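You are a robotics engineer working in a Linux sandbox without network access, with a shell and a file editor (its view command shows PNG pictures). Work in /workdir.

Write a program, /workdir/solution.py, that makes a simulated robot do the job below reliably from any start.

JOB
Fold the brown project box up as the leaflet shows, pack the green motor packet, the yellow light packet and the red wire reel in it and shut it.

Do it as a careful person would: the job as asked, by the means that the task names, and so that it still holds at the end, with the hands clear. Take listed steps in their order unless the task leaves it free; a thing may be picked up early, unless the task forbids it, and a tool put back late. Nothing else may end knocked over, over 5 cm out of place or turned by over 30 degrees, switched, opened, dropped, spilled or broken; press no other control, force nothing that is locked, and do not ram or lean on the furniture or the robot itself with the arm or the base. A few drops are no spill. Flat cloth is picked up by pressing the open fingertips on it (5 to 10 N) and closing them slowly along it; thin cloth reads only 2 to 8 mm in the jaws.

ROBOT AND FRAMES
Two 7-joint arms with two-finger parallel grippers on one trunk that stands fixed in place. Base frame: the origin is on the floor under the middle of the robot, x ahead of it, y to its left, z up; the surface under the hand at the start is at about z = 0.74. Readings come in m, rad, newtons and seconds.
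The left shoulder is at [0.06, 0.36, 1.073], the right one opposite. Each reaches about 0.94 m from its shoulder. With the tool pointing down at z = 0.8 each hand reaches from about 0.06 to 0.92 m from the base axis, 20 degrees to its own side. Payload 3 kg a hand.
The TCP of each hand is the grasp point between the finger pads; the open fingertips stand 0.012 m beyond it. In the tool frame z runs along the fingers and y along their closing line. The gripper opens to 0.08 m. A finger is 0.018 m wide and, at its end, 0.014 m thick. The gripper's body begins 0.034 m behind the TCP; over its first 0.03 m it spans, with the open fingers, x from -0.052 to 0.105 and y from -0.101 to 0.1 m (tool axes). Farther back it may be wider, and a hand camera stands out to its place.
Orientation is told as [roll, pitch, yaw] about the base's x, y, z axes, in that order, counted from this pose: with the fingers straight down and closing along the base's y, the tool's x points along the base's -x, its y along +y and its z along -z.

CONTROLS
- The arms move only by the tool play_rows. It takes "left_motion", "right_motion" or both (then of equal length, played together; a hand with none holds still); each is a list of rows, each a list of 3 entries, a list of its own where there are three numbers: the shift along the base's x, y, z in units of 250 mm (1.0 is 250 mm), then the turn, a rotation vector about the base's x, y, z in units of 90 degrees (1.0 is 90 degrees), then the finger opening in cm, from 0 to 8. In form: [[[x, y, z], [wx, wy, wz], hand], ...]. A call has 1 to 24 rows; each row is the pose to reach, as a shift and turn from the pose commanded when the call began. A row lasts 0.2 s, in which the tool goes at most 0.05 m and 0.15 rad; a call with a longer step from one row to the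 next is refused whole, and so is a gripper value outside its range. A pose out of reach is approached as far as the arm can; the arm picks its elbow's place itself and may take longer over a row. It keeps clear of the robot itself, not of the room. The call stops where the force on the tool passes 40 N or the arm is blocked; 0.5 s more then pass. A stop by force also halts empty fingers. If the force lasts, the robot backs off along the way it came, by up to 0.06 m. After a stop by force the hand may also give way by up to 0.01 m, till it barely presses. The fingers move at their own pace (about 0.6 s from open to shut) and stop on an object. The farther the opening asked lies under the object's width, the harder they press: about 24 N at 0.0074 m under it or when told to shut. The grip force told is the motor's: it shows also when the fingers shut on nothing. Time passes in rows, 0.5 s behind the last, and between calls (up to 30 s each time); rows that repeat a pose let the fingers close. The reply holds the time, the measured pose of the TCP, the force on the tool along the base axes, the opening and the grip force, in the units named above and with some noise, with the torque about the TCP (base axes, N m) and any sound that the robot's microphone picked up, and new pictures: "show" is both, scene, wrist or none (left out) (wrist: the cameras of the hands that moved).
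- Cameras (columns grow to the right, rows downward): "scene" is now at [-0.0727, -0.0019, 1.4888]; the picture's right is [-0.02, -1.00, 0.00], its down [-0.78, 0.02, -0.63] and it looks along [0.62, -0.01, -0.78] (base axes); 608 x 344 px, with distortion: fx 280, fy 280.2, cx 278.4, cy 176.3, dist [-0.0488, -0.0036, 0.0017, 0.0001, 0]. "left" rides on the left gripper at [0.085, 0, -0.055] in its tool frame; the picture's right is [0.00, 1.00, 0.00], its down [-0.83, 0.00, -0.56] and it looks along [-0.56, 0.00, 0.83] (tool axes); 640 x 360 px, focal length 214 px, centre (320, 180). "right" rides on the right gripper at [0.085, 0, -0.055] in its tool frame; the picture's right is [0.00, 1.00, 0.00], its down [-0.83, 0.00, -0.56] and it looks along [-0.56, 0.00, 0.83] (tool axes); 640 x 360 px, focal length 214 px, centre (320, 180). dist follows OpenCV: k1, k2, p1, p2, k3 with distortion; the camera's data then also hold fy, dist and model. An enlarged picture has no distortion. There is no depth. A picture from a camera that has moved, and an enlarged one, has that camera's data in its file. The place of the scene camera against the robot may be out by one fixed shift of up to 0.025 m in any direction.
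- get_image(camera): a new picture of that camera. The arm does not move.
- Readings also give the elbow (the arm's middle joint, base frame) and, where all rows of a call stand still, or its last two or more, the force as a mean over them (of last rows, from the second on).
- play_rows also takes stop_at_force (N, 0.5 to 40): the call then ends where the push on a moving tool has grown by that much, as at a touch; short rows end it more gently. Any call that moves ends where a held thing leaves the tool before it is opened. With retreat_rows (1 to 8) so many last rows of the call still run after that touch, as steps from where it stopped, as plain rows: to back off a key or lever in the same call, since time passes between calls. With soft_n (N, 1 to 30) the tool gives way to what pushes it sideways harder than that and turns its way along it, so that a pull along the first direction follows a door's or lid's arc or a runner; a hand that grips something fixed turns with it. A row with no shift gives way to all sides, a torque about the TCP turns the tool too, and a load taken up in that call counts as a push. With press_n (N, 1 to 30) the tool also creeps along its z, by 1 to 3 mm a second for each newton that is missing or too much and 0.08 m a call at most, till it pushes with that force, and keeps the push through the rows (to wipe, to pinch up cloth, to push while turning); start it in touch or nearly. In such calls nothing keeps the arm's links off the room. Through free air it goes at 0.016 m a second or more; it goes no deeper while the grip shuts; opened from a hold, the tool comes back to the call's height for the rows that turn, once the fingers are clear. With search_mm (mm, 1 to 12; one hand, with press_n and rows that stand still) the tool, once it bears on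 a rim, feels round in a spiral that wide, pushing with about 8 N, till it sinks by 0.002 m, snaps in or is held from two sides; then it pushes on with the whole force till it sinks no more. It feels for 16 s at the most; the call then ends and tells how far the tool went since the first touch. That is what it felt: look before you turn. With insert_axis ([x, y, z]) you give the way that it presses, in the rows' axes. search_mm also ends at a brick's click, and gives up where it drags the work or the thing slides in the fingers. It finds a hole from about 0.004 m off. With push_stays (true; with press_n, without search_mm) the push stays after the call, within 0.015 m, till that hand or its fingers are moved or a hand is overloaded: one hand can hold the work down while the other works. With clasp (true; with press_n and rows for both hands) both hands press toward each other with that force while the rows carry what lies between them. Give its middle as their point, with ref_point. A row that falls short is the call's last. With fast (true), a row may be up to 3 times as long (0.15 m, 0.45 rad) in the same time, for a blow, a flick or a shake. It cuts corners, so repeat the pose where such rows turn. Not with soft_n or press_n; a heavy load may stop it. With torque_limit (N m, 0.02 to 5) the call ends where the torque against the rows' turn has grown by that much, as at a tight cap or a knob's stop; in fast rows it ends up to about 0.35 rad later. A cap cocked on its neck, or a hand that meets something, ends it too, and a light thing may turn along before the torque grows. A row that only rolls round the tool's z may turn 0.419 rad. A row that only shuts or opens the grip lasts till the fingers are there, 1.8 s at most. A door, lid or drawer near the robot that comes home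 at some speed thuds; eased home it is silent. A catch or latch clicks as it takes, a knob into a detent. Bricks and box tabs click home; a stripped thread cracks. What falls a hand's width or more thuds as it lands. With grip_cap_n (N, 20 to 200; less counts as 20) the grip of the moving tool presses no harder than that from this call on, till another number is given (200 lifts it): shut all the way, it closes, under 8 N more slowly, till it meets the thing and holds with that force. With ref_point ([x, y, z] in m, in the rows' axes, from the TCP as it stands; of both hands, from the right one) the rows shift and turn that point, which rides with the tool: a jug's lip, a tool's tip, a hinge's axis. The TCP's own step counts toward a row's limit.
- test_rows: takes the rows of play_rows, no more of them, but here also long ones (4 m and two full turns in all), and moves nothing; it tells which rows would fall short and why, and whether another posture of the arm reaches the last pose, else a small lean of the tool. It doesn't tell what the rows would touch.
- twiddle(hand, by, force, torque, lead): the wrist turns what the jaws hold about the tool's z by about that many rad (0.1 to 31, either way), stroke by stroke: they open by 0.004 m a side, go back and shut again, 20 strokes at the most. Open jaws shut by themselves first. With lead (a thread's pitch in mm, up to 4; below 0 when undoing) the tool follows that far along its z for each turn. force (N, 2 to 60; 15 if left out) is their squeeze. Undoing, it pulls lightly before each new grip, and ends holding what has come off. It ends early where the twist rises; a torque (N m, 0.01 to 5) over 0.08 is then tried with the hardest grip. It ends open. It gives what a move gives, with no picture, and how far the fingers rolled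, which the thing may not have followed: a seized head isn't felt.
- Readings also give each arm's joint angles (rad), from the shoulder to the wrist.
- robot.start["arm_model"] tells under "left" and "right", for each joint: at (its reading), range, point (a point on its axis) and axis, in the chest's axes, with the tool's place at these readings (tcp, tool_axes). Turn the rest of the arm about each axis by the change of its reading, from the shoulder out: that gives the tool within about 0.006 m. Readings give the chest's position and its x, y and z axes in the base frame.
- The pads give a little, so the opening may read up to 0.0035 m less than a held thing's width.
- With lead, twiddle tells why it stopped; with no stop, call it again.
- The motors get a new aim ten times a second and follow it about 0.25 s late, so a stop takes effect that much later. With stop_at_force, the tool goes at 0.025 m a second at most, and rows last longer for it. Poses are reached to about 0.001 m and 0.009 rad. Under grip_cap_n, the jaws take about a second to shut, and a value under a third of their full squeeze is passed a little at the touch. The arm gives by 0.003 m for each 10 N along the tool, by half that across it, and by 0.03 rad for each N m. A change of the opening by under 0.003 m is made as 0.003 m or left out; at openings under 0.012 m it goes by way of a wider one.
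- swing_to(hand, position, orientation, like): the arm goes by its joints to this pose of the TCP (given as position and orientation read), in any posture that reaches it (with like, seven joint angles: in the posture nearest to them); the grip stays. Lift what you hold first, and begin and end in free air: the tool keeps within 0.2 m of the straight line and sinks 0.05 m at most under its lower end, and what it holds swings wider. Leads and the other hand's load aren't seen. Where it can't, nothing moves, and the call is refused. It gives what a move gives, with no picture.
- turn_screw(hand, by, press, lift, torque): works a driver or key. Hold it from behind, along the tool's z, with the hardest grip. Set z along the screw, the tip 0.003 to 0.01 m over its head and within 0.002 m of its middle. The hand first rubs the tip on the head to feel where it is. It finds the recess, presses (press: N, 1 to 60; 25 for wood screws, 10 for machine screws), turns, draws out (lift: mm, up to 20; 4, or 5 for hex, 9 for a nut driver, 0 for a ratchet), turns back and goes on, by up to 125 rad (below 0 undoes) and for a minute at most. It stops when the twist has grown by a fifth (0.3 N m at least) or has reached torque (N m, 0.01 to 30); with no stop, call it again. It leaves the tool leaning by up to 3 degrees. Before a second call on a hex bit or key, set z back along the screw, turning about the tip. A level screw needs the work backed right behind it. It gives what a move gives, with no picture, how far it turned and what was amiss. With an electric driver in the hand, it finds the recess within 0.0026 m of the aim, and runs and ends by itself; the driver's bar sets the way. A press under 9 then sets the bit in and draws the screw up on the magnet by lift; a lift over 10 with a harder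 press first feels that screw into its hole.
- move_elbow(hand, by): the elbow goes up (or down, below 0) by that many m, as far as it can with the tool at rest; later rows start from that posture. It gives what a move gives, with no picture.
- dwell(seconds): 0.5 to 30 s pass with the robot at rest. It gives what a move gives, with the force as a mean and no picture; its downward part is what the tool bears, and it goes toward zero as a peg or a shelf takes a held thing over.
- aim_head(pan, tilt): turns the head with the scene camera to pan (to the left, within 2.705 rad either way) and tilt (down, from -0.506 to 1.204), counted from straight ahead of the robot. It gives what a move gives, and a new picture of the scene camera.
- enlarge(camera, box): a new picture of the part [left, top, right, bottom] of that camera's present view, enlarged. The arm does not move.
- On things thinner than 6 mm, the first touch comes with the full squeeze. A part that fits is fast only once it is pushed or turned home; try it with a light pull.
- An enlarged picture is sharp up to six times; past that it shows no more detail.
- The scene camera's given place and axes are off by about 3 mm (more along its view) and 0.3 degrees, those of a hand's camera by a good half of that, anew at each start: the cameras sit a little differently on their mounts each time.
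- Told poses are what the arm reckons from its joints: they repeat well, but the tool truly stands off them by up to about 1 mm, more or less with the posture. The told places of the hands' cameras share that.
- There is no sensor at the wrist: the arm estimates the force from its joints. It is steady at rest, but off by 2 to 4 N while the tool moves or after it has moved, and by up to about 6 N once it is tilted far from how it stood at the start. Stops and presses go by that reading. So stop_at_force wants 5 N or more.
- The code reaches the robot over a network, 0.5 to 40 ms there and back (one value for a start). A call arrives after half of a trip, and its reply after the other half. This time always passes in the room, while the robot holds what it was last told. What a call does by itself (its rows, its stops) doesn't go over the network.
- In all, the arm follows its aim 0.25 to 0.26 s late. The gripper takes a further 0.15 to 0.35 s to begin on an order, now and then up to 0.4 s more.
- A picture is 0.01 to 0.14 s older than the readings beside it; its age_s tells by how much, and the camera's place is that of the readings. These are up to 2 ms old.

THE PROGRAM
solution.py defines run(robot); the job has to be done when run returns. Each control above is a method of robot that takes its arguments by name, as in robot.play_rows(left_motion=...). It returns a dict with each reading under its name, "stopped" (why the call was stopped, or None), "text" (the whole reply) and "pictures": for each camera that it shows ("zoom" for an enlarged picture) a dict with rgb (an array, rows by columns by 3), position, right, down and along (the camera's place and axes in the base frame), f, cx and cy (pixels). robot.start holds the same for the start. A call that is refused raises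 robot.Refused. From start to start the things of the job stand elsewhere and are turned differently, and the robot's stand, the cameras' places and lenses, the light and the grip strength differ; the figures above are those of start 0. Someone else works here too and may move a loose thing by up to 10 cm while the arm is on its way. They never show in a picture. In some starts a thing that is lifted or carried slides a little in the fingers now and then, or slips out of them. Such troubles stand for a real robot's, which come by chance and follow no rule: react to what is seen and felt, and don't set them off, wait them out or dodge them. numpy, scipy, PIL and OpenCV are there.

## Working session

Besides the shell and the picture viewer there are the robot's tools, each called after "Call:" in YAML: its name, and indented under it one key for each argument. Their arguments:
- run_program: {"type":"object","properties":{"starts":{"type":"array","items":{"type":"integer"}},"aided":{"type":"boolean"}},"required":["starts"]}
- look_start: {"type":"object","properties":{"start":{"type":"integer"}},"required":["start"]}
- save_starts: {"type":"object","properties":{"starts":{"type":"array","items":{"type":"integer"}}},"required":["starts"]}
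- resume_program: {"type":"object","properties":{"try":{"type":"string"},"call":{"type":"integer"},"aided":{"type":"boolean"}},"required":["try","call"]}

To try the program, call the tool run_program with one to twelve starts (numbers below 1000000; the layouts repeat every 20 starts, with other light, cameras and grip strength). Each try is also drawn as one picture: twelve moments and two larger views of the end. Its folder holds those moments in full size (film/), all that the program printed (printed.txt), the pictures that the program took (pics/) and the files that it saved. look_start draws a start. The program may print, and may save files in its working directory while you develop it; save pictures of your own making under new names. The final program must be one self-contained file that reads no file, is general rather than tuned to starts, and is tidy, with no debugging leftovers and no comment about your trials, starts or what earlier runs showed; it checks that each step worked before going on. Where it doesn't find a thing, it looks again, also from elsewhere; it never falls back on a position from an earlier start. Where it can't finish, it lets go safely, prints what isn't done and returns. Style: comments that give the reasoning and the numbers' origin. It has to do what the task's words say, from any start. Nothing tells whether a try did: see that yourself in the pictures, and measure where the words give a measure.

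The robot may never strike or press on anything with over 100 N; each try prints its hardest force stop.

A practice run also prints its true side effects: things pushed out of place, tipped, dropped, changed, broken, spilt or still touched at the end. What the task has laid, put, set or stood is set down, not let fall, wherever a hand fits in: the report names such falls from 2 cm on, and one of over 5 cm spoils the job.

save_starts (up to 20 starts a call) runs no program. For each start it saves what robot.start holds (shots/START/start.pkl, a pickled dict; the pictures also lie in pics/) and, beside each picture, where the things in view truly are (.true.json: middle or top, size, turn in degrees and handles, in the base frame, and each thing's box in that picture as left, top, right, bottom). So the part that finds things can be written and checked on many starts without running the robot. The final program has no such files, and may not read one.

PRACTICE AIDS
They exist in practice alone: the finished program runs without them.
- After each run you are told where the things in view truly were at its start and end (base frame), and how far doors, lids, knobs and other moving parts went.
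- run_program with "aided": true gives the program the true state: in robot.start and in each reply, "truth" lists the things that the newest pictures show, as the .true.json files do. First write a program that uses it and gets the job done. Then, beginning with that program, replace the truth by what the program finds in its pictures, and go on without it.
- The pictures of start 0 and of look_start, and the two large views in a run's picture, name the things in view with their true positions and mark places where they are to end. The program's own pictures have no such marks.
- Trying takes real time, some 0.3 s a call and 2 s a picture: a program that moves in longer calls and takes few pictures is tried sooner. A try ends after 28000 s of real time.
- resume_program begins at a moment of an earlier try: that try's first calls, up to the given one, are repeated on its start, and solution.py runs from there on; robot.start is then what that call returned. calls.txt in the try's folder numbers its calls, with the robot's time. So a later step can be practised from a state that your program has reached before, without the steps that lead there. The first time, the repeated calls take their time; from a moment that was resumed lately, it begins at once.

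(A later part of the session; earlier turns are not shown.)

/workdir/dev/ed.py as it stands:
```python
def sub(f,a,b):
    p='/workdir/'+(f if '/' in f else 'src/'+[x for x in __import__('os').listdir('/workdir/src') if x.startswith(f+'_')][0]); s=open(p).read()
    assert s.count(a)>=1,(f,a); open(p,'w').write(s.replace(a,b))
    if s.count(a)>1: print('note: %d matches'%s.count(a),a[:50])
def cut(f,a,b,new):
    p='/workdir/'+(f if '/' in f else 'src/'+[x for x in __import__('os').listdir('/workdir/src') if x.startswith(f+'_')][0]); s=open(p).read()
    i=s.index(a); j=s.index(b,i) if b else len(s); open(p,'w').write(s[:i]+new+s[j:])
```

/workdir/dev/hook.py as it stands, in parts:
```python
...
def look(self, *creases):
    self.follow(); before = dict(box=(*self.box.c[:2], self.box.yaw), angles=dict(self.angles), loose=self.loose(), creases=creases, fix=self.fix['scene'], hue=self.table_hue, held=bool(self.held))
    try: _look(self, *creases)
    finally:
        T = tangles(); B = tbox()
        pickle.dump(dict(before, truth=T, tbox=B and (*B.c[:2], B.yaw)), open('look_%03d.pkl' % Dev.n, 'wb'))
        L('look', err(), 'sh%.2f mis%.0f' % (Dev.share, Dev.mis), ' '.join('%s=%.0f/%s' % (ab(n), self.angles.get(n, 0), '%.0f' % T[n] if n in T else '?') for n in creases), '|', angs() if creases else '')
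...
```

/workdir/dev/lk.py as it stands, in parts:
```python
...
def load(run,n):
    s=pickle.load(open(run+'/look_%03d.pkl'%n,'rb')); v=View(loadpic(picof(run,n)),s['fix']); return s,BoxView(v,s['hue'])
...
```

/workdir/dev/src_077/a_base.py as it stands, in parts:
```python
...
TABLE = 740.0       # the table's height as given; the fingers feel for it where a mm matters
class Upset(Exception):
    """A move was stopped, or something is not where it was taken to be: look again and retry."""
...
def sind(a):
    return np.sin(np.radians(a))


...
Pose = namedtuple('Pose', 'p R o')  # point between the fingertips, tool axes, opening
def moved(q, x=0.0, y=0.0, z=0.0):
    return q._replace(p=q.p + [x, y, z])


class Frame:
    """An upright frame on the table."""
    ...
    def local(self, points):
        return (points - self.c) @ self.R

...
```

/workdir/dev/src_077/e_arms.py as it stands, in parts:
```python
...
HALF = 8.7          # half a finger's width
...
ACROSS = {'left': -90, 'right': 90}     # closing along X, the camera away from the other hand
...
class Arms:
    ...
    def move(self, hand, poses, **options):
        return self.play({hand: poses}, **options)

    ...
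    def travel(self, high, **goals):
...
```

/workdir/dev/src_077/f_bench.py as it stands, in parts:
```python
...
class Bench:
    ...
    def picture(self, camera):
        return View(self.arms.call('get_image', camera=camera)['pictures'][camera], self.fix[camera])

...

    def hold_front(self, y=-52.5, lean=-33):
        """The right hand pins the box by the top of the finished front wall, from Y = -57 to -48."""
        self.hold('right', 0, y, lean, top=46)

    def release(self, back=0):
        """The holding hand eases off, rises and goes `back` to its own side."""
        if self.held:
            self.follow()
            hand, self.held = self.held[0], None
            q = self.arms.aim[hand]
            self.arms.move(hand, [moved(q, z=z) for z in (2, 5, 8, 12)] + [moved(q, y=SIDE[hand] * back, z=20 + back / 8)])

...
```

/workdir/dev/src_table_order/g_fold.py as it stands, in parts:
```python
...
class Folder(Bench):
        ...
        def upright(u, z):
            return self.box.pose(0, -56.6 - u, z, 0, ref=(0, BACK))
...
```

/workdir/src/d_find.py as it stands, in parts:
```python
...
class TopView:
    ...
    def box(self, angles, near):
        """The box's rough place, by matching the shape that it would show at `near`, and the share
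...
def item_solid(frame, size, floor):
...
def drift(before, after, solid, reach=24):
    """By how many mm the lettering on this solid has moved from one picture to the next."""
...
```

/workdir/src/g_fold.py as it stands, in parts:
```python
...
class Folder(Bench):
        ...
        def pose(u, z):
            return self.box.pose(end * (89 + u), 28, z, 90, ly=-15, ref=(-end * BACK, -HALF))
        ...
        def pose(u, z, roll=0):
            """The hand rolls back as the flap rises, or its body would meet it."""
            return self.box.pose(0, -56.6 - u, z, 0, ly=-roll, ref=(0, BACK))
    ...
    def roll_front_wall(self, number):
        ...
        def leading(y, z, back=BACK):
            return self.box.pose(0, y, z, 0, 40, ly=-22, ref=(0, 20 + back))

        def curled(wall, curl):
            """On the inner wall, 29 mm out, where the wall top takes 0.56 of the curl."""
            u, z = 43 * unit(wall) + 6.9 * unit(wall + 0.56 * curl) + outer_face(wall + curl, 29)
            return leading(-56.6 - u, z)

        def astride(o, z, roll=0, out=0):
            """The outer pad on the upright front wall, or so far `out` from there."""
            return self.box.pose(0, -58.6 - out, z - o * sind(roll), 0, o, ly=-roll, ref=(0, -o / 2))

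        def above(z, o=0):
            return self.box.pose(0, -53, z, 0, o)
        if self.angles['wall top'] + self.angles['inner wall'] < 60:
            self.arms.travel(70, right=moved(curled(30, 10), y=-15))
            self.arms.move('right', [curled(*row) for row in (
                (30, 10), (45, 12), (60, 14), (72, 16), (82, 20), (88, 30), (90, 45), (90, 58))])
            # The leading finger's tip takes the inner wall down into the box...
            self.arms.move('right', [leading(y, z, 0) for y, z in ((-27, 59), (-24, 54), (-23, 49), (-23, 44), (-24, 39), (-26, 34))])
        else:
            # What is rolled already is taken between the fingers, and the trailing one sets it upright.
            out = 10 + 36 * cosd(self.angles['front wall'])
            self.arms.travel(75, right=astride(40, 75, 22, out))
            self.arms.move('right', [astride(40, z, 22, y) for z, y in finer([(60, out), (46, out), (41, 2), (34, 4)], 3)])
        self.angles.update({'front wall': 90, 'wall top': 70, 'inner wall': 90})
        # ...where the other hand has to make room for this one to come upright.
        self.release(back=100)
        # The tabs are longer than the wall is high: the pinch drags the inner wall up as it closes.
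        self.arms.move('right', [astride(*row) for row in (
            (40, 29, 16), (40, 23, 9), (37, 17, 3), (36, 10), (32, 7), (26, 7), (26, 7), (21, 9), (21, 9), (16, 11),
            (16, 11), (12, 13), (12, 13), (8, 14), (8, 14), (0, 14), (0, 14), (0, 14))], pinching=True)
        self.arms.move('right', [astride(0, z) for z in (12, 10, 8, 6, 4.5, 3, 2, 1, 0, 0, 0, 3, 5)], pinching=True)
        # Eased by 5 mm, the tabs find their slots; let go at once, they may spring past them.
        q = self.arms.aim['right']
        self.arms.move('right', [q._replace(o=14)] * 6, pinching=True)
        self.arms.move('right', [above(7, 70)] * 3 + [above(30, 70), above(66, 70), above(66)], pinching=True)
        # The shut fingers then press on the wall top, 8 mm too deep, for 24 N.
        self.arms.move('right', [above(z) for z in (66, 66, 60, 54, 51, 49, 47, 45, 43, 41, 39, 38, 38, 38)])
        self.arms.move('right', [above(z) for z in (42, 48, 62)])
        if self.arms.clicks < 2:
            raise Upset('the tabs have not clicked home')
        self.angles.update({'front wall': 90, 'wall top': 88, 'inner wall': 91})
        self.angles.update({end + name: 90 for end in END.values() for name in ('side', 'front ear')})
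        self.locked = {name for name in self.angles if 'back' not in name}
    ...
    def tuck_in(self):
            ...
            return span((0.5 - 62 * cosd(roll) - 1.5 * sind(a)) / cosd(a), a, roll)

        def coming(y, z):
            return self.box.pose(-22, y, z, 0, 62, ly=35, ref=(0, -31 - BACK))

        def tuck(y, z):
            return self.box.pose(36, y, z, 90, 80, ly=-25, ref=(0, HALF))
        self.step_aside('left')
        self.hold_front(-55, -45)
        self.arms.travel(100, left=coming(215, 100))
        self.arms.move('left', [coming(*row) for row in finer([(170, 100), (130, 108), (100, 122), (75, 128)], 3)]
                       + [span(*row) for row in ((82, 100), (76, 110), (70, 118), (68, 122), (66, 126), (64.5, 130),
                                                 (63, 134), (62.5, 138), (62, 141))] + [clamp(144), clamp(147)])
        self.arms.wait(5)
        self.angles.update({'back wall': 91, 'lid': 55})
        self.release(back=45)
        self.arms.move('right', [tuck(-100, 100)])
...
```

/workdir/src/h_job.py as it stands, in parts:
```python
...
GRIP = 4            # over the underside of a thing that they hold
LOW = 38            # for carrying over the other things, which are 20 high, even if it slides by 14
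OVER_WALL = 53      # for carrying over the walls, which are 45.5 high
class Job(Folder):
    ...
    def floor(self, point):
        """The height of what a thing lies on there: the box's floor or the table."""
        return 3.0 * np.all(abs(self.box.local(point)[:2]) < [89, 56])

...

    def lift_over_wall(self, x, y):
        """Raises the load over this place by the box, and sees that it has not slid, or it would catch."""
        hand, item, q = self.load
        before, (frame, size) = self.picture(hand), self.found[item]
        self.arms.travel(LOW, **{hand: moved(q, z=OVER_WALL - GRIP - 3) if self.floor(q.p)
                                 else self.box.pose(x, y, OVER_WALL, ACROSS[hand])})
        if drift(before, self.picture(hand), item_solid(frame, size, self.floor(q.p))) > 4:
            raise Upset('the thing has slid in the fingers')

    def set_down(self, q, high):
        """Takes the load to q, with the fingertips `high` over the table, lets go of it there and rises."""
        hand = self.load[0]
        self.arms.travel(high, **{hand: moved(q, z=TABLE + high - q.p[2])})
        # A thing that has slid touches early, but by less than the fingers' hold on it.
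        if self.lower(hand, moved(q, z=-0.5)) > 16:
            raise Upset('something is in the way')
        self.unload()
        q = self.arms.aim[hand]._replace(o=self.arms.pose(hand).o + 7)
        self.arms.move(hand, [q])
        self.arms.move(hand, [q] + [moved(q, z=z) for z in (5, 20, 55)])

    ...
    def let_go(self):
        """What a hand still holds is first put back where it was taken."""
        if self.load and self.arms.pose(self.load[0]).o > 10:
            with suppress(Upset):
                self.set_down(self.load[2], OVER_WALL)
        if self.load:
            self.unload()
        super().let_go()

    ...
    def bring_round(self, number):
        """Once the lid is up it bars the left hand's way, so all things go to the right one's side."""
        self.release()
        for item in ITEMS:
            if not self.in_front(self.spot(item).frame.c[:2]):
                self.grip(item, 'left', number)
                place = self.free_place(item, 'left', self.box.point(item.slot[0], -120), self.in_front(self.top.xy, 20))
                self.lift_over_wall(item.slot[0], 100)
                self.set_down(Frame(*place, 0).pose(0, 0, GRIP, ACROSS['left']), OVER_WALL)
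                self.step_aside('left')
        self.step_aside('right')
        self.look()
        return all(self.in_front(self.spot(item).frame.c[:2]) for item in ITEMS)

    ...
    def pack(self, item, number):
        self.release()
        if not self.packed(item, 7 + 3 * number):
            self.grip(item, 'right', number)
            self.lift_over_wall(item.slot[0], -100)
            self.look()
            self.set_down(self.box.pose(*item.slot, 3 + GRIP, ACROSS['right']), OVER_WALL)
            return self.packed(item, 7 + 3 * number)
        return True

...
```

```bash
cd /workdir && cp -r src dev/src_080 && cat > /tmp/e1.py <<'EOF'
exec(open('/workdir/dev/ed.py').read())
sub('g', '''            """The outer pad on the upright front wall, or so far `out` from there."""
            return self.box.pose(0, -58.6 - out, z - o * sind(roll), 0, o, ly=-roll, ref=(0, -o / 2))
''', '''            """The outer pad on the upright front wall, which is 9 thick, or so far `out` from there."""
            return self.box.pose(0, -58.6 - out, z - o * sind(roll), 0, o, ly=-roll, ref=(0, -max(o, 9) / 2))
''')
cut('g', "            # The leading finger's tip takes the inner wall down into the box...", "        # The tabs are longer than the wall is high", '''        else:
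            # A wall that is rolled already is set upright by the trailing finger, the leading one passing over it.
            self.arms.travel(75, right=astride(40, 57, 35, 45))
            self.arms.move('right', [astride(40, 57, 35, out) for out in (35, 25, 17, 10, 5, 2)])
        # The leading finger's tip takes the inner wall down into the box...
        self.arms.move('right', [leading(y, z, 0) for y, z in ((-27, 59), (-24, 54), (-23, 49), (-23, 44), (-24, 39), (-26, 34))])
        self.angles.update({'front wall': 90, 'wall top': 70, 'inner wall': 90})
        # ...where the other hand has to make room for this one to come upright.
        self.release(back=100)
''')
cut('g', "        self.arms.move('right', [astride(0, z) for z in (12, 10, 8, 6, 4.5", "        self.arms.move('right', [above(7, 70)]", '''        self.arms.move('right', [astride(0, z) for z in (12, 10, 8, 6, 5, 5)], pinching=True)
        # Merely let go, the tabs may spring past their slots. If the pinch is eased while the hand
        # bears down with 16 N, which takes 7 mm, the inner pad drags them in.
        height = self.arms.pose('right').p[2] - TABLE
        self.arms.move('right', [astride(0, height - z) for z in (3, 5, 6, 7, 7)], pinching=True)
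        self.arms.move('right', [self.arms.aim['right']._replace(o=14)] * 6, pinching=True)
''')
sub('f', "def hold_front(self, y=-52.5, lean=-33):", "def hold_front(self, y=-54.3, lean=-33):")
sub('f', '''"""The right hand pins the box by the top of the finished front wall, from Y = -57 to -48."""''',
 '''"""The right hand pins the box by the top of the finished front wall. Some 3 mm farther in it
        would slip off; as much farther out it would tip the box."""''')
sub('g', "self.hold_front(-55, -45)", "self.hold_front(-55.5, -45)")
cut('h', "    def lift_over_wall(self, x, y):", "    def set_down(self", '''    def over_wall(self, goal):
        """Takes the load to a goal in or beyond the box. It stays low till the walls are within 50 mm,
        and is then seen not to have slid, or it would catch on them."""
        hand, item, q = self.load
        before, (frame, size) = self.picture(hand), self.found[item]
        way = np.linspace(q.p, goal.p)
        near = np.all(abs(self.box.local(way)[:, :2]) < [139, 106], 1).argmax()
        self.arms.travel(LOW, **{hand: Pose(np.r_[way[near, :2], TABLE + OVER_WALL], goal.R if near else q.R, 0)})
        if drift(before, self.picture(hand), item_solid(frame, size, self.floor(q.p))) > 4:
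            raise Upset('the thing has slid in the fingers')
        self.set_down(goal, OVER_WALL)

''')
sub('h', '''                self.lift_over_wall(item.slot[0], 100)
                self.set_down(Frame(*place, 0).pose(0, 0, GRIP, ACROSS['left']), OVER_WALL)
''', '''                self.over_wall(Frame(*place, 0).pose(0, 0, GRIP, ACROSS['left']))
''')
sub('h', '''            self.lift_over_wall(item.slot[0], -100)
            self.look()
            self.set_down(self.box.pose(*item.slot, 3 + GRIP, ACROSS['right']), OVER_WALL)
''', '''            self.over_wall(self.box.pose(*item.slot, 3 + GRIP, ACROSS['right']))
''')
EOF
cat dev/ed.py; python3 /tmp/e1.py; sed -n '/def roll_front_wall/,/def raise_back_wall/p' src/g_fold.py
```

```text
def sub(f,a,b):
    p='/workdir/'+(f if '/' in f else 'src/'+[x for x in __import__('os').listdir('/workdir/src') if x.startswith(f+'_')][0]); s=open(p).read()
    assert s.count(a)>=1,(f,a); open(p,'w').write(s.replace(a,b))
    if s.count(a)>1: print('note: %d matches'%s.count(a),a[:50])
def cut(f,a,b,new):
    p='/workdir/'+(f if '/' in f else 'src/'+[x for x in __import__('os').listdir('/workdir/src') if x.startswith(f+'_')][0]); s=open(p).read()
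    i=s.index(a); j=s.index(b,i) if b else len(s); open(p,'w').write(s[:i]+new+s[j:])
    def roll_front_wall(self, number):
        """Rolls the inner wall over the ears and presses its two tabs into the floor's slots."""
        self.hold('left', 0, 82, 28)

        def leading(y, z, back=BACK):
            return self.box.pose(0, y, z, 0, 40, ly=-22, ref=(0, 20 + back))

        def curled(wall, curl):
            """On the inner wall, 29 mm out, where the wall top takes 0.56 of the curl."""
            u, z = 43 * unit(wall) + 6.9 * unit(wall + 0.56 * curl) + outer_face(wall + curl, 29)
            return leading(-56.6 - u, z)

        def astride(o, z, roll=0, out=0):
            """The outer pad on the upright front wall, which is 9 thick, or so far `out` from there."""
            return self.box.pose(0, -58.6 - out, z - o * sind(roll), 0, o, ly=-roll, ref=(0, -max(o, 9) / 2))

        def above(z, o=0):
            return self.box.pose(0, -53, z, 0, o)
        if self.angles['wall top'] + self.angles['inner wall'] < 60:
            self.arms.travel(70, right=moved(curled(30, 10), y=-15))
            self.arms.move('right', [curled(*row) for row in (
                (30, 10), (45, 12), (60, 14), (72, 16), (82, 20), (88, 30), (90, 45), (90, 58))])
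        else:
            # A wall that is rolled already is set upright by the trailing finger, the leading one passing over it.
            self.arms.travel(75, right=astride(40, 57, 35, 45))
            self.arms.move('right', [astride(40, 57, 35, out) for out in (35, 25, 17, 10, 5, 2)])
        # The leading finger's tip takes the inner wall down into the box...
        self.arms.move('right', [leading(y, z, 0) for y, z in ((-27, 59), (-24, 54), (-23, 49), (-23, 44), (-24, 39), (-26, 34))])
        self.angles.update({'front wall': 90, 'wall top': 70, 'inner wall': 90})
        # ...where the other hand has to make room for this one to come upright.
        self.release(back=100)
        # The tabs are longer than the wall is high: the pinch drags the inner wall up as it closes.
        self.arms.move('right', [astride(*row) for row in (
            (40, 29, 16), (40, 23, 9), (37, 17, 3), (36, 10), (32, 7), (26, 7), (26, 7), (21, 9), (21, 9), (16, 11),
            (16, 11), (12, 13), (12, 13), (8, 14), (8, 14), (0, 14), (0, 14), (0, 14))], pinching=True)
        self.arms.move('right', [astride(0, z) for z in (12, 10, 8, 6, 5, 5)], pinching=True)
        # Merely let go, the tabs may spring past their slots. If the pinch is eased while the hand
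        # bears down with 16 N, which takes 7 mm, the inner pad drags them in.
        height = self.arms.pose('right').p[2] - TABLE
        self.arms.move('right', [astride(0, height - z) for z in (3, 5, 6, 7, 7)], pinching=True)
        self.arms.move('right', [self.arms.aim['right']._replace(o=14)] * 6, pinching=True)
        self.arms.move('right', [above(7, 70)] * 3 + [above(30, 70), above(66, 70), above(66)], pinching=True)
        # The shut fingers then press on the wall top, 8 mm too deep, for 24 N.
        self.arms.move('right', [above(z) for z in (66, 66, 60, 54, 51, 49, 47, 45, 43, 41, 39, 38, 38, 38)])
        self.arms.move('right', [above(z) for z in (42, 48, 62)])
        if self.arms.clicks < 2:
            raise Upset('the tabs have not clicked home')
        self.angles.update({'front wall': 90, 'wall top': 88, 'inner wall': 91})
        self.angles.update({end + name: 90 for end in END.values() for name in ('side', 'front ear')})
        self.locked = {name for name in self.angles if 'back' not in name}
        return True

    def raise_back_wall(self, number):
```

```bash
cd /workdir && cat > /tmp/e2.py <<'EOF'
exec(open('/workdir/dev/ed.py').read())
sub('g', '''                (30, 10), (45, 12), (60, 14), (72, 16), (82, 20), (88, 30), (90, 45), (90, 58))])
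''', '''                (30, 10), (45, 12), (60, 14), (72, 16), (82, 20), (88, 30), (90, 45), (90, 58))]
                + [leading(-27, 59, 0), leading(-24, 54, 0)])
''')
sub('g', "for y, z in ((-27, 59), (-24, 54), (-23, 49), (-23, 44), (-24, 39), (-26, 34))])", "for y, z in ((-23, 49), (-23, 44), (-24, 39), (-26, 34))])")
cut('h', "    def over_wall(self, goal):", "    def set_down(self", '''    def lift_toward(self, goal):
        """Starts the load on its way to a goal in or beyond the box. It stays low till the walls are
        within 50 mm, and is then seen not to have slid, or it would catch on them."""
        hand, item, q = self.load
        before, (frame, size) = self.picture(hand), self.found[item]
        way = np.linspace(q.p, goal.p)
        near = np.all(abs(self.box.local(way)[:, :2]) < [139, 106], 1).argmax()
        self.arms.travel(LOW, **{hand: Pose(np.r_[way[near, :2], TABLE + OVER_WALL], goal.R if near else q.R, 0)})
        if drift(before, self.picture(hand), item_solid(frame, size, self.floor(q.p))) > 4:
            raise Upset('the thing has slid in the fingers')

''')
sub('h', '''                self.over_wall(Frame(*place, 0).pose(0, 0, GRIP, ACROSS['left']))
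''', '''                goal = Frame(*place, 0).pose(0, 0, GRIP, ACROSS['left'])
                self.lift_toward(goal)
                self.set_down(goal, OVER_WALL)
''')
sub('h', '''            self.over_wall(self.box.pose(*item.slot, 3 + GRIP, ACROSS['right']))
''', '''            self.lift_toward(self.box.pose(*item.slot, 0, ACROSS['right']))
            self.look()
            self.set_down(self.box.pose(*item.slot, 3 + GRIP, ACROSS['right']), OVER_WALL)
''')
sub('h', '''        """What a hand still holds is first put back where it was taken."""
        if self.load and self.arms.pose(self.load[0]).o > 10:
            with suppress(Upset):
                self.set_down(self.load[2], OVER_WALL)
''', '''        """What a hand still holds is first put back where it was taken; it may well hang lower by now."""
        if self.load and self.arms.pose(self.load[0]).o > 10:
            with suppress(Upset):
                self.set_down(self.load[2], OVER_WALL + 4)
''')
EOF
python3 /tmp/e2.py; ls runs/080_start19/state*; dev/build v=1 "from=080_start19:lock the front" "until=far back ear"; sed -n 145,152p runs/080_start19/calls.txt | cut -c1-120
```

```text
runs/080_start19/state_000_find_the_blank_and_the_things.b64
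runs/080_start19/state_021_clear_the_table_round_the_blank.b64
runs/080_start19/state_054_turn_the_blank.b64
runs/080_start19/state_075_fold_the_far_side.b64
runs/080_start19/state_093_fold_the_near_side.b64
runs/080_start19/state_107_fold_the_near_front_ear.b64
runs/080_start19/state_120_fold_the_far_front_ear.b64
runs/080_start19/state_133_raise_the_front_wall.b64
runs/080_start19/state_149_lock_the_front_wall.b64
/workdir/runs/080_start19/state_149_lock_the_front_wall.b64
1575 lines
145 259.2 s play_rows
146 265.8 s dwell
147 267.2 s play_rows
148 271.1 s play_rows
149 271.1 s enlarge
150 273.1 s play_rows
151 275.0 s play_rows
152 275.1 s enlarge
```

Call:
resume_program:
  try: "080_start19"
  call: 149
  aided: true

```text
start 19: the program ran to its end; ended at 373 s after 50 calls; force stops 0; side effects: hk box roll is still touched; picture: runs/081_start19/film.png
truly, at the start (base frame, m): brown project box middle [0.478, 0.084, 0.741], turned 110.0 degrees; green motor packet middle [0.38, 0.276, 0.75], turned 41.0 degrees; brown project box inside top [0.476, 0.083, 0.743], turned 110.0 degrees; yellow light packet middle [0.567, 0.345, 0.749], turned -97.0 degrees; red wire reel middle [0.452, -0.148, 0.75], turned 160.0 degrees; brown project box left side middle [0.515, -0.02, 0.741], turned to 0.0 degrees (shut 90.0, open 0.0); brown project box left back ear middle [0.442, -0.046, 0.741], turned to 0.0 degrees (shut 90.0, open 0.0); brown project box left front ear middle [0.59, 0.007, 0.741], turned to -0.0 degrees (shut 90.0, open 0.0); brown project box left lid wing middle [0.366, -0.062, 0.741], turned to 0.0 degrees (shut 90.0, open 0.0); brown project box back wall middle [0.404, 0.058, 0.741], turned to -0.0 degrees (shut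 90.0, open 0.0); brown project box front wall middle [0.551, 0.11, 0.741], turned to -0.0 degrees (shut 90.0, open 0.0); brown project box lid middle [0.335, 0.033, 0.741], turned to -0.0 degrees (shut 90.0, open 0.0); brown project box wall top middle [0.575, 0.119, 0.741], turned to -0.0 degrees (shut 90.0, open 0.0); brown project box inner wall middle [0.598, 0.127, 0.741], turned to -0.0 degrees (shut 90.0, open 0.0); brown project box lid flap middle [0.27, 0.01, 0.741], turned to 0.0 degrees (shut 90.0, open 0.0); box leaflet middle [0.781, 0.015, 0.873], turned -104.0 degrees
truly, at the end (base frame, m): brown project box middle [0.412, -0.106, 0.742], turned 0.0 degrees; green motor packet middle [0.431, 0.346, 0.75], turned -45.0 degrees; brown project box inside top [0.412, -0.104, 0.743], turned 0.0 degrees; yellow light packet middle [0.567, 0.345, 0.749], turned -97.0 degrees; red wire reel middle [0.432, -0.332, 0.75], turned 117.0 degrees; brown project box wall top middle [0.412, -0.16, 0.785], turned to 87.9 degrees (shut 90.0, open 0.0); brown project box inner wall middle [0.412, -0.156, 0.764], turned to 91.2 degrees (shut 90.0, open 0.0); brown project box front wall middle [0.412, -0.163, 0.763], turned to 89.4 degrees (shut 90.0, open 0.0); brown project box left front ear middle [0.35, -0.159, 0.762], turned to 89.6 degrees (shut 90.0, open 0.0); brown project box right front ear middle [0.474, -0.16, 0.763], turned to 89.6 degrees (shut 90.0, open 0.0); brown project box left side middle [0.324, -0.106, 0.763], turned to 91.8 degrees (shut 90.0, open 0.0); brown project box right side middle [0.501, -0.107, 0.763], turned to 89.8 degrees (shut 90.0, open 0.0); brown project box left back ear middle [0.348, -0.052, 0.763], turned to 89.2 degrees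 (shut 90.0, open 0.0); brown project box back wall middle [0.412, -0.028, 0.742], turned to -0.3 degrees (shut 90.0, open 0.0); brown project box lid flap middle [0.413, 0.114, 0.742], turned to 0.0 degrees (shut 90.0, open 0.0); brown project box right back ear middle [0.507, -0.03, 0.763], turned to -14.4 degrees (shut 90.0, open 0.0)
truly, parts that move: brown project box left side turns from 90 (shut) to 0 (open) degrees: 0 at the start, 0 to 150.5 on the way, 91.8 at the end; brown project box left back ear turns from 90 (shut) to 0 (open) degrees: 0 at the start, -36.8 to 154.5 on the way, 89.2 at the end; brown project box left front ear turns from 90 (shut) to 0 (open) degrees: -0 at the start, -36.2 to 154.9 on the way, 89.6 at the end; brown project box left lid wing turns from 90 (shut) to 0 (open) degrees: 0 at the start, 0 to 0.4 on the way, 0.4 at the end; brown project box back wall turns from 90 (shut) to 0 (open) degrees: -0 at the start, -0.7 to 0.5 on the way, -0.3 at the end; brown project box front wall turns from 90 (shut) to 0 (open) degrees: -0 at the start, -0 to 90.9 on the way, 89.4 at the end; brown project box lid turns from 90 (shut) to 0 (open) degrees: -0 at the start, -0.1 to 0.5 on the way, 0.1 at the end; brown project box wall top turns from 90 (shut) to 0 (open) degrees: -0 at the start, -0.8 to 97.9 on the way, 87.9 at the end
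While trying to lock the front wall: the tabs have not clicked home.
```

```bash
cd /workdir && W=210 dev/lg 081 19 'lock the front wall' | cut -c1-170
```

```text
#149 t271 == lock the front wall l[15,41,28,127,-39,7,-17] e305,255,1262 r[-97,36,86,156,-63,41,-45] e119,-558,1326
#150 t273     l -1,21,17 o80 F0,0,0 r 20,-247,100 o80 F0,3,0 FW48 WT4 nS89 nFE91 nBE-16 fS89 fFE91 fBE-14 
#151 t275     l 0,76,21 o80 F0,-2,1 r 20,-247,100 o80 F1,0,0 FW48 WT4 nS89 nFE91 nBE-16 fS89 fFE91 fBE-14 
#152 t275 look box 410,-104 y0.1 e[0.2 1.3] 0.1 sh0.66 mis726  | 
#153 t277     l 1,75,7 o80 F-2,2,22 r 20,-247,100 o80 F1,0,0 FW48 WT4 nS89 nFE91 nBE-16 fS89 fFE91 fBE-14 
#154 t277 look box 410,-104 y0.1 e[0.3 1. ] 0.1 sh0.62 mis863  | 
#155 t281     l 1,75,7 o80 F-2,1,21 r 0,-168,32 o40 F1,1,1 FW48 WT4 nS89 nFE91 nBE-16 fS89 fFE91 fBE-14 
#156 t284     l 1,75,7 o80 F-2,1,22 r 1,-42,48 o40 F2,-2,5 FW91 WT66 IW10 nS89 nFE98 nBE-16 fS89 fFE98 fBE-14 
#157 t285     l 1,75,7 o80 F-2,2,22 r 0,-42,28 o40 F2,5,6 FW89 WT98 IW13 nS90 nFE92 nBE-16 fS90 fFE92 fBE-14 
#158 t287     l 0,176,31 o80 F-1,-3,-1 r 1,-43,28 o40 F0,3,7 FW89 WT98 IW13 nS90 nFE92 nBE-16 fS90 fFE92 fBE-14 
#159 t292     l 0,177,31 o80 F0,-2,-1 r 0,-53,14 o9 F2,2,1 FW90 WT71 IW109 nS90 nFE90 nBE-16 fS90 fFE90 fBE-14 
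#160 t293     l 0,176,31 o80 F0,-2,-1 r 1,-53,7 o9 F-2,-1,12 FW90 WT72 IW108 nS90 nFE90 nBE-16 fS90 fFE90 fBE-14 
#161 t295     l 0,176,31 o80 F0,-1,-1 r 1,-53,7 o9 F-1,-1,23 FW90 WT73 IW108 nS90 nFE90 nBE-16 fS90 fFE90 fBE-14 
#162 t297     l 0,178,31 o80 F0,-2,-1 r 1,-51,7 o14 F2,2,0 FW89 WT71 IW104 nS90 nFE90 nBE-16 fS90 fFE90 fBE-14 
#163 t300     l 0,178,31 o80 F0,-1,-1 r 0,-50,66 o0 F2,1,2 FW89 WT71 IW104 nS90 nFE90 nBE-16 fS90 fFE90 fBE-14 
#164 t303     l 0,177,31 o80 F0,-1,-1 r 1,-51,48 o0 F-5,-6,35 FW89 WT72 IW104 nS90 nFE90 nBE-16 fS90 fFE90 fBE-14 
#165 t304     l 0,177,31 o80 F1,-1,-1 r -1,-51,62 o0 F2,1,1 FW89 WT71 IW104 nS90 nFE90 nBE-16 fS90 fFE90 fBE-14 
#165 t304 ! lock the front wall: the tabs have not clicked home.
#166 t306     l 0,177,110 o80 F0,0,-1 r 0,-51,62 o0 F3,1,1 FW89 WT71 IW104 nS90 nFE90 nBE-16 fS90 fFE90 fBE-14 
#167 t308     l 0,176,110 o80 F0,0,0 r 1,-52,110 o12 F1,1,1 FW89 WT71 IW104 nS90 nFE90 nBE-16 fS90 fFE90 fBE-14 
#168 t312     l 40,506,231 o80 F0,-2,-1 r 41,-294,231 o80 F1,2,1 FW89 WT71 IW104 nS90 nFE90 nBE-16 fS90 fFE90 fBE-14 
#171 t312 look box 410,-106 y-0.1 e[0.  0.3] -0.1 sh0.90 mis0 FW=91/89 WT=72/71 IW=100/104 | FW89 WT71 IW104 nS90 nFE90 nBE-16 fS90 fFE90 fBE-14
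#172 t318     l 0,75,21 o80 F0,-2,0 r 41,-294,231 o80 F2,1,1 FW89 WT71 IW104 nS90 nFE90 nBE-16 fS90 fFE90 fBE-14 
#173 t318 look box 410,-106 y-0.0 e[0.  0.4] -0.0 sh0.72 mis709  | 
#174 t321     l 0,76,7 o80 F0,2,22 r 40,-293,231 o80 F2,1,1 FW89 WT70 IW104 nS90 nFE90 nBE-16 fS90 fFE90 fBE-14 
#175 t321 look box 410,-106 y-0.1 e[-0.   1.4] -0.1 sh0.70 mis858  | 
#176 t325     l 0,76,7 o80 F0,1,22 r 0,-86,46 o40 F2,1,3 FW52 WT54 IW62 nS90 nFE89 nBE-16 fS89 fFE89 fBE-14 
#177 t327     l 0,76,7 o80 F1,1,22 r 0,-44,47 o40 F1,-2,2 FW85 WT54 IW62 nS90 nFE89 nBE-16 fS89 fFE89 fBE-14 
#178 t328     l 0,76,7 o80 F0,2,23 r 0,-43,28 o40 F0,1,3 FW77 WT59 IW66 nS90 nFE89 nBE-16 fS89 fFE89 fBE-14 
#179 t330     l 0,175,31 o80 F0,-3,0 r 0,-44,28 o40 F0,2,1 FW77 WT59 IW67 nS90 nFE89 nBE-16 fS90 fFE89 fBE-14 
#180 t332 STOP row 7 (right hand): the held thing left the tool; the commanded pose is now the measured one l 0,173,31 o80 F1,-1,-1 r 0,-47,7 o24 F1,2,1
#180 t332     l 0,173,31 o80 F1,-1,-1 r 0,-47,7 o24 F1,2,1 FW88 WT56 IW102 nS90 nFE90 nBE-16 fS90 fFE89 fBE-14 
#181 t333 STOP row 4 (right hand): the held thing left the tool; the commanded pose is now the measured one l 0,175,31 o80 F0,-1,-1 r 0,-50,11 o15 F0,0,-1
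#181 t333     l 0,175,31 o80 F0,-1,-1 r 0,-50,11 o15 F0,0,-1 FW89 WT67 IW105 nS90 nFE90 nBE-16 fS90 fFE90 fBE-14 
#182 t335     l 0,174,31 o80 F1,-1,-1 r 0,-54,14 o9 F1,0,-1 FW90 WT71 IW109 nS90 nFE90 nBE-16 fS90 fFE90 fBE-14 
#183 t337     l 0,175,31 o80 F0,-1,-1 r 0,-53,5 o9 F2,1,1 FW90 WT71 IW109 nS90 nFE90 nBE-16 fS90 fFE90 fBE-14 
#184 t338     l 0,175,31 o80 F1,-2,-1 r 0,-53,3 o9 F-2,0,15 FW90 WT72 IW109 nS90 nFE90 nBE-16 fS90 fFE90 fBE-14 
#185 t341     l 0,174,31 o80 F0,-2,0 r 0,-54,3 o14 F2,0,2 FW90 WT72 IW107 nS90 nFE90 nBE-16 fS90 fFE90 fBE-14 
#186 t344     l 0,175,31 o80 F1,-1,0 r 0,-53,66 o0 F0,1,-1 FW90 WT72 IW107 nS90 nFE90 nBE-16 fS90 fFE90 fBE-14 
#187 t347 heard: click, click
#187 t347     l 0,175,31 o80 F1,-1,0 r 0,-51,46 o0 F-6,-1,26 FW91 WT87 IW92 nS90 nFE90 nBE-16 fS90 fFE90 fBE-14 
#188 t348     l 0,175,31 o80 F1,-1,0 r 0,-53,61 o0 F1,2,0 FW89 WT87 IW92 nS90 nFE90 nBE-16 fS90 fFE90 fBE-14 
#188 t348 == fold the near back ear l[-22,40,38,145,-66,-6,-16] e312,408,1275 r[60,12,-26,155,18,16,17] e159,-260,1368
#189 t352     l 0,175,31 o80 F1,-1,0 r 0,-47,65 o80 F-1,1,1 nBE-16 fBE-14 
#190 t352 look box 410,-106 y-0.0 e[0.2 0.5] -0.0 sh0.69 mis336  | 
#191 t355     l 0,175,31 o80 F1,-1,0 r 0,-47,51 o80 F-6,1,29 nBE-16 fBE-14 
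#192 t355 look box 410,-106 y-0.1 e[0.5 0.4] -0.1 sh0.65 mis358  | 
#193 t357     l -98,94,6 o50 F0,-1,1 r -1,-47,51 o80 F-8,2,30 nBE-16 fBE-14 
#194 t360     l -34,58,8 o20 F0,-1,-1 r -1,-47,51 o80 F-8,2,29 nBE107 fBE-14 
#195 t362     l -80,26,25 o20 F-1,-1,0 r 0,-47,51 o80 F-7,2,29 nBE154 fBE-14 
#196 t369     l -80,26,24 o20 F-1,-1,0 r 0,-47,51 o80 F-6,2,28 nBE154 fBE-14 
#197 t370     l -73,72,61 o46 F0,-1,-2 r -1,-47,51 o80 F-5,3,28 nBE89 fBE-14 
#198 t373     l 18,335,101 o80 F0,-2,-2 r -1,-46,51 o80 F-5,2,28 nBE89 fBE-14 
#199 t373 look box 412,-105 y-0.3 e[-0.   0.6] -0.3 sh0.76 mis57 nBE=90/89 | nBE89 fBE-14
#199 t373 END box 412,-105 y-0.3 e[-0.   0.6] -0.3 nBE89 fBE-14
```

```bash
cd /workdir && cat > /tmp/e3.py <<'EOF'
exec(open('/workdir/dev/ed.py').read())
cut('g', "        def above(z, o=0):", "        self.angles.update({'front wall': 90, 'wall top': 88", '''        def bearing(o, z):
            """As astride, but leaning along the wall, so that the gripper's body is 37 mm over the fingertips."""
            return self.box.pose(-30, -58.6, z, 0, o, lx=22, ref=(HALF, -max(o, 9) / 2))
        # The leading finger's tip takes the inner wall down into the box...
        if self.angles['wall top'] + self.angles['inner wall'] < 60:
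            wide = 40
            self.arms.travel(70, right=moved(curled(30, 10), y=-15))
            self.arms.move('right', [curled(*row) for row in (
                (30, 10), (45, 12), (60, 14), (72, 16), (82, 20), (88, 30), (90, 45), (90, 58))]
                + [leading(y, z, 0) for y, z in ((-27, 59), (-24, 54), (-23, 49), (-23, 44), (-24, 39), (-26, 34))])
        else:
            # (a wall that has been rolled before reaches less far, and the trailing finger has to set it upright)
            wide = 28
            self.arms.travel(75, right=astride(40, 57, 35, 45))
            self.arms.move('right', [astride(40, 57, 35, out) for out in (35, 25, 17, 10, 5, 2)] + [astride(wide, 54, 35)] * 4
                           + [astride(wide, *row) for row in ((49, 32), (44, 29), (39, 26), (34, 22))])
        self.angles.update({'front wall': 90, 'wall top': 70, 'inner wall': 90})
        # ...where the other hand has to make room for this one to come upright.
        self.release(back=100)
        # The tabs are longer than the wall is high: the fingers drag the inner wall up as they close.
        self.arms.move('right', [astride(min(o, wide), *row) for o, *row in (
            (40, 29, 16), (40, 23, 9), (37, 17, 3), (36, 10), (32, 7), (26, 7), (26, 7), (21, 9), (21, 9), (17, 11),
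            (17, 11), (14, 13), (14, 13), (14, 14), (14, 14))], pinching=True)
        # The tabs now stand on the floor, short of their slots, and let go they would spring past them. So the body
        # bears on the wall top with some 12 N while a pinch draws them over the slots, and then presses them home.
        for _ in range(3):
            self.arms.move('right', [bearing(14, z) for z in (15, 13, 11.5, 10, 8.5, 7, 7)], pinching=True)
            self.arms.move('right', [bearing(0, 7)] * 6, pinching=True)
            self.arms.move('right', [bearing(14, 7)] * 6, pinching=True)
            self.arms.move('right', [bearing(14, z) for z in (6, 4.5, 3, 1.5, 1, 1, 1)], pinching=True)
            self.arms.move('right', [bearing(14, z) for z in (5, 10, 15)], pinching=True)
            if self.arms.clicks >= 2:
                break
        self.arms.move('right', [bearing(14, 15)._replace(o=70)] * 4 + [moved(bearing(14, 15), z=50)._replace(o=70)], pinching=True)
        if self.arms.clicks < 2:
            raise Upset('the tabs have not clicked home')
''')
EOF
python3 /tmp/e3.py; dev/build v=2 "from=080_start19:lock the front" "until=near back ear"; cat dev/dry4.py | head -60
```

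```text
/workdir/runs/080_start19/state_149_lock_the_front_wall.b64
1579 lines
# dry4.py "x,y[,yaw];..." words [elbow z list]: range of j4, j6 and largest joint step per step
import sys,os; s3=open('/workdir/dev/dry3.py').read(); exec(s3[:s3.index("for at in sys.argv[1]")])
def play(s,ways,**k):
    rows=s.rows(ways); n=len(next(iter(rows.values())))
    for i in range(n):
        for h in rows:
            s.aim[h]=q=rows[h][i]; q0=St.q[h]; St.q[h],mg,j=mn(M[h],q0,ns['tcp'](q)/1e3,q.R); s.readings[h+'_joint angles']=St.q[h]; s.readings[h+'_elbow']=fk(M[h],St.q[h])[2][3]
            St.rec[h].append(np.r_[np.degrees(St.q[h]),np.degrees(abs(St.q[h]-q0)).max(),mg,St.n,i])
            if h==os.environ.get('JV'): print(St.n,i,np.degrees(St.q[h]).round().astype(int),St.box.local(q.p).round(),round(mg))
    St.n+=1; return False
Arms.play=play
_call=call
def call2(s,control,hand,**k):
    if control=='move_elbow' and St.ez: k['by']=St.ez-s.readings['left_elbow'][2]
    if control=='move_elbow' and St.ez==0: return
    return _call(s,control,hand,**k)
Arms.call=call2
Bench.hold=lambda s,hand,x,y,lean,o=80,top=3: s.arms.travel(62,**{hand:s.box.pose(x,y,top,ns['ACROSS'][hand],o,ly=lean)})
for at in sys.argv[1].split(';'):
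  for St.ez in eval(sys.argv[3]) if len(sys.argv)>3 else [None]:
    j=Job(R); j.box=j.work=St.box=Frame(*(list(map(float,at.split(',')))+[0])[:3]); j.arms.clicks=2; St.q={h:np.array(M[h]['at']) for h in M}; St.n=0; St.sw=''; St.rec={h:[] for h in SIDE}; j.stand_back(); j.step_aside(*SIDE); out=[]
    if 'wing' in sys.argv[2] or 'flap' in sys.argv[2]: j.angles.update({'back wall':48,'lid':16})
    for st in list(j.steps())[2:]:
        if not any(w in st[0] for w in sys.argv[2].split(',')): continue
        St.rec={h:[] for h in SIDE}; St.n=0; st[1](0)
        for h in SIDE:
            a=np.array(St.rec[h])
            if len(a)>25: out.append('%s %s j4 %.0f..%.0f j6 %.0f..%.0f d%.0f m%.0f'%(''.join(w[0] for w in st[0].split() if w!='the'),h[0],a[:,3].min(),a[:,3].max(),a[:,5].min(),a[:,5].max(),a[:,7].max(),a[:,8].min()))
    print(at,St.ez,' | '.join(out),flush=True)
```

Call:
resume_program:
  try: "080_start19"
  call: 149
  aided: true

```text
start 19: the program ran to its end; ended at 302 s after 16 calls; force stops 0; side effects: none; picture: runs/082_start19/film.png
truly, at the start (base frame, m): brown project box middle [0.478, 0.084, 0.741], turned 110.0 degrees; green motor packet middle [0.38, 0.276, 0.75], turned 41.0 degrees; brown project box inside top [0.476, 0.083, 0.743], turned 110.0 degrees; yellow light packet middle [0.567, 0.345, 0.749], turned -97.0 degrees; red wire reel middle [0.452, -0.148, 0.75], turned 160.0 degrees; brown project box left side middle [0.515, -0.02, 0.741], turned to 0.0 degrees (shut 90.0, open 0.0); brown project box left back ear middle [0.442, -0.046, 0.741], turned to 0.0 degrees (shut 90.0, open 0.0); brown project box left front ear middle [0.59, 0.007, 0.741], turned to -0.0 degrees (shut 90.0, open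 0.0); brown project box left lid wing middle [0.366, -0.062, 0.741], turned to 0.0 degrees (shut 90.0, open 0.0); brown project box back wall middle [0.404, 0.058, 0.741], turned to -0.0 degrees (shut 90.0, open 0.0); brown project box front wall middle [0.551, 0.11, 0.741], turned to -0.0 degrees (shut 90.0, open 0.0); brown project box lid middle [0.335, 0.033, 0.741], turned to -0.0 degrees (shut 90.0, open 0.0); brown project box wall top middle [0.575, 0.119, 0.741], turned to -0.0 degrees (shut 90.0, open 0.0); brown project box inner wall middle [0.598, 0.127, 0.741], turned to -0.0 degrees (shut 90.0, open 0.0); brown project box lid flap middle [0.27, 0.01, 0.741], turned to 0.0 degrees (shut 90.0, open 0.0); box leaflet middle [0.781, 0.015, 0.873], turned -104.0 degrees
truly, at the end (base frame, m): brown project box middle [0.374, -0.104, 0.742], turned 1.0 degrees; green motor packet middle [0.431, 0.346, 0.75], turned -45.0 degrees; brown project box inside top [0.374, -0.102, 0.743], turned 1.0 degrees; red wire reel middle [0.432, -0.332, 0.75], turned 117.0 degrees; brown project box wall top middle [0.375, -0.158, 0.785], turned to 84.1 degrees (shut 90.0, open 0.0); brown project box inner wall middle [0.375, -0.154, 0.764], turned to 94.9 degrees (shut 90.0, open 0.0); brown project box front wall middle [0.375, -0.161, 0.763], turned to 89.3 degrees (shut 90.0, open 0.0); brown project box lid middle [0.373, 0.047, 0.742], turned to -0.0 degrees (shut 90.0, open 0.0); brown project box lid flap middle [0.372, 0.116, 0.741], turned to 0.0 degrees (shut 90.0, open 0.0); brown project box right lid wing middle [0.473, 0.051, 0.742], turned to 1.3 degrees (shut 90.0, open 0.0); brown project box right front ear middle [0.437, -0.157, 0.763], turned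 to 89.6 degrees (shut 90.0, open 0.0); brown project box left front ear middle [0.313, -0.158, 0.763], turned to 89.6 degrees (shut 90.0, open 0.0); brown project box right side middle [0.463, -0.103, 0.763], turned to 90.3 degrees (shut 90.0, open 0.0); brown project box back wall middle [0.374, -0.026, 0.742], turned to 0.0 degrees (shut 90.0, open 0.0); brown project box left side middle [0.285, -0.105, 0.763], turned to 90.3 degrees (shut 90.0, open 0.0); brown project box right back ear middle [0.469, -0.026, 0.763], turned to -14.5 degrees (shut 90.0, open 0.0)
truly, parts that move: brown project box left side turns from 90 (shut) to 0 (open) degrees: 0 at the start, 0 to 90.6 on the way, 90.3 at the end; brown project box left back ear turns from 90 (shut) to 0 (open) degrees: 0 at the start, -15.8 to 0 on the way, -15.8 at the end; brown project box left front ear turns from 90 (shut) to 0 (open) degrees: -0 at the start, -0 to 93.9 on the way, 89.6 at the end; brown project box left lid wing turns from 90 (shut) to 0 (open) degrees: 0 at the start, 0 to 0.4 on the way, 0.4 at the end; brown project box back wall turns from 90 (shut) to 0 (open) degrees: -0 at the start, -0 to 0.6 on the way, 0 at the end; brown project box front wall turns from 90 (shut) to 0 (open) degrees: -0 at the start, -0 to 90.7 on the way, 89.3 at the end; brown project box lid turns from 90 (shut) to 0 (open) degrees: -0 at the start, -0 to 0.8 on the way, -0 at the end; brown project box wall top turns from 90 (shut) to 0 (open) degrees: -0 at the start, -0 to 98.2 on the way, 84.1 at the end
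```

```bash
cd /workdir && W=290 dev/lg 082 19 'lock the front wall' | sed 's/ l\[[^r]*r\[/ r[/; s/nBE-1[0-9] //; s/fBE-1[0-9] //' | cut -c1-190
```

```text
#149 t271 == lock the front wall r[-97,36,86,156,-63,41,-45] e119,-558,1326
#150 t273     l -1,21,17 o80 F0,0,0 r 20,-247,100 o80 F0,3,0 FW48 WT4 nS89 nFE91 fS89 fFE91 r[-97,36,86,156,-63,41,-45] e119,-558,1326
#151 t275     l 0,76,21 o80 F0,-2,1 r 20,-247,100 o80 F1,0,0 FW48 WT4 nS89 nFE91 fS89 fFE91 r[-97,36,86,156,-63,41,-45] e119,-557,1326
#152 t275 look box 410,-104 y0.1 e[0.2 1.3] 0.1 sh0.66 mis616  | 
#153 t277     l 1,75,7 o80 F-5,2,23 r 20,-247,100 o80 F1,0,0 FW48 WT4 nS89 nFE91 fS89 fFE91 r[-97,36,86,156,-63,41,-45] e119,-558,1326
#154 t277 look box 410,-104 y0.1 e[0.3 1.1] 0.1 sh0.63 mis797  | 
#155 t281     l 1,75,7 o80 F-2,1,22 r 0,-168,32 o40 F1,0,1 FW48 WT4 nS89 nFE91 fS89 fFE91 r[-65,33,52,159,-42,7,26] e211,-528,1309
#156 t285     l 1,75,7 o80 F-3,2,22 r 0,-42,28 o40 F1,4,7 FW90 WT98 IW12 nS91 nFE94 fS91 fFE94 r[-31,32,41,155,-37,-3,43] e277,-427,1308
#157 t287     l 0,176,31 o80 F1,-2,0 r 0,-42,28 o40 F1,3,7 FW91 WT98 IW12 nS91 nFE93 fS91 fFE93 r[-31,32,41,155,-37,-3,43] e277,-427,1308
#158 t290 STOP row 15 (right hand): the held thing left the tool; the commanded pose is now the measured one l 0,176,31 o80 F0,-1,0 r 0,-50,14 o14 F0,0,0
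#158 t290     l 0,176,31 o80 F0,-1,0 r 0,-50,14 o14 F0,0,0 FW89 WT72 IW102 nS90 nFE90 fS90 fFE90 r[4,22,19,150,-37,11,58] e248,-322,1337
#159 t291     l 0,176,31 o80 F0,-1,0 r 0,-50,14 o14 F1,0,0 FW89 WT72 IW102 nS90 nFE90 fS90 fFE90 r[4,22,19,150,-37,11,58] e248,-322,1337
#160 t293 MOVED brown project box [0.41, -0.106, 0.747] [0.373, -0.104, 0.746]
#160 t293     l 37,175,31 o80 F0,-1,0 r 0,-51,12 o14 F-3,-1,9 FW89 WT72 IW102 nS90 nFE90 fS90 fFE90 r[-14,27,38,146,-15,33,37] e268,-360,1325
#161 t295     l 36,175,31 o80 F0,-1,0 r 0,-53,13 o9 F-1,3,8 FW90 WT72 IW109 nS90 nFE90 fS90 fFE90 r[-14,27,38,145,-15,33,37] e267,-361,1325
#162 t296 heard: click, click
#162 t296     l 38,174,31 o80 F-1,-1,0 r -3,-51,12 o14 F1,0,5 FW90 WT82 IW97 nS90 nFE90 fS90 fFE90 r[-14,28,38,145,-15,34,37] e270,-361,1323
#163 t298     l 38,174,31 o80 F0,-1,0 r -2,-51,9 o14 F-2,0,15 FW91 WT84 IW95 nS90 nFE90 fS90 fFE90 r[-14,28,37,146,-16,32,38] e270,-359,1323
#164 t299     l 39,174,31 o80 F0,0,0 r -2,-51,18 o14 F2,1,1 FW89 WT84 IW95 nS90 nFE90 fS90 fFE90 r[-15,27,39,145,-13,35,36] e265,-362,1327
#165 t302     l 39,174,31 o80 F-1,-2,0 r -2,-51,68 o70 F2,0,1 FW89 WT84 IW95 nS90 nFE90 fS90 fFE90 r[-21,17,48,147,-4,41,31] e217,-356,1359
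#165 t302 END box 410,-104 y0.1 e[36.5 -0.6] -0.9 WT84 IW95 fBE-14
```

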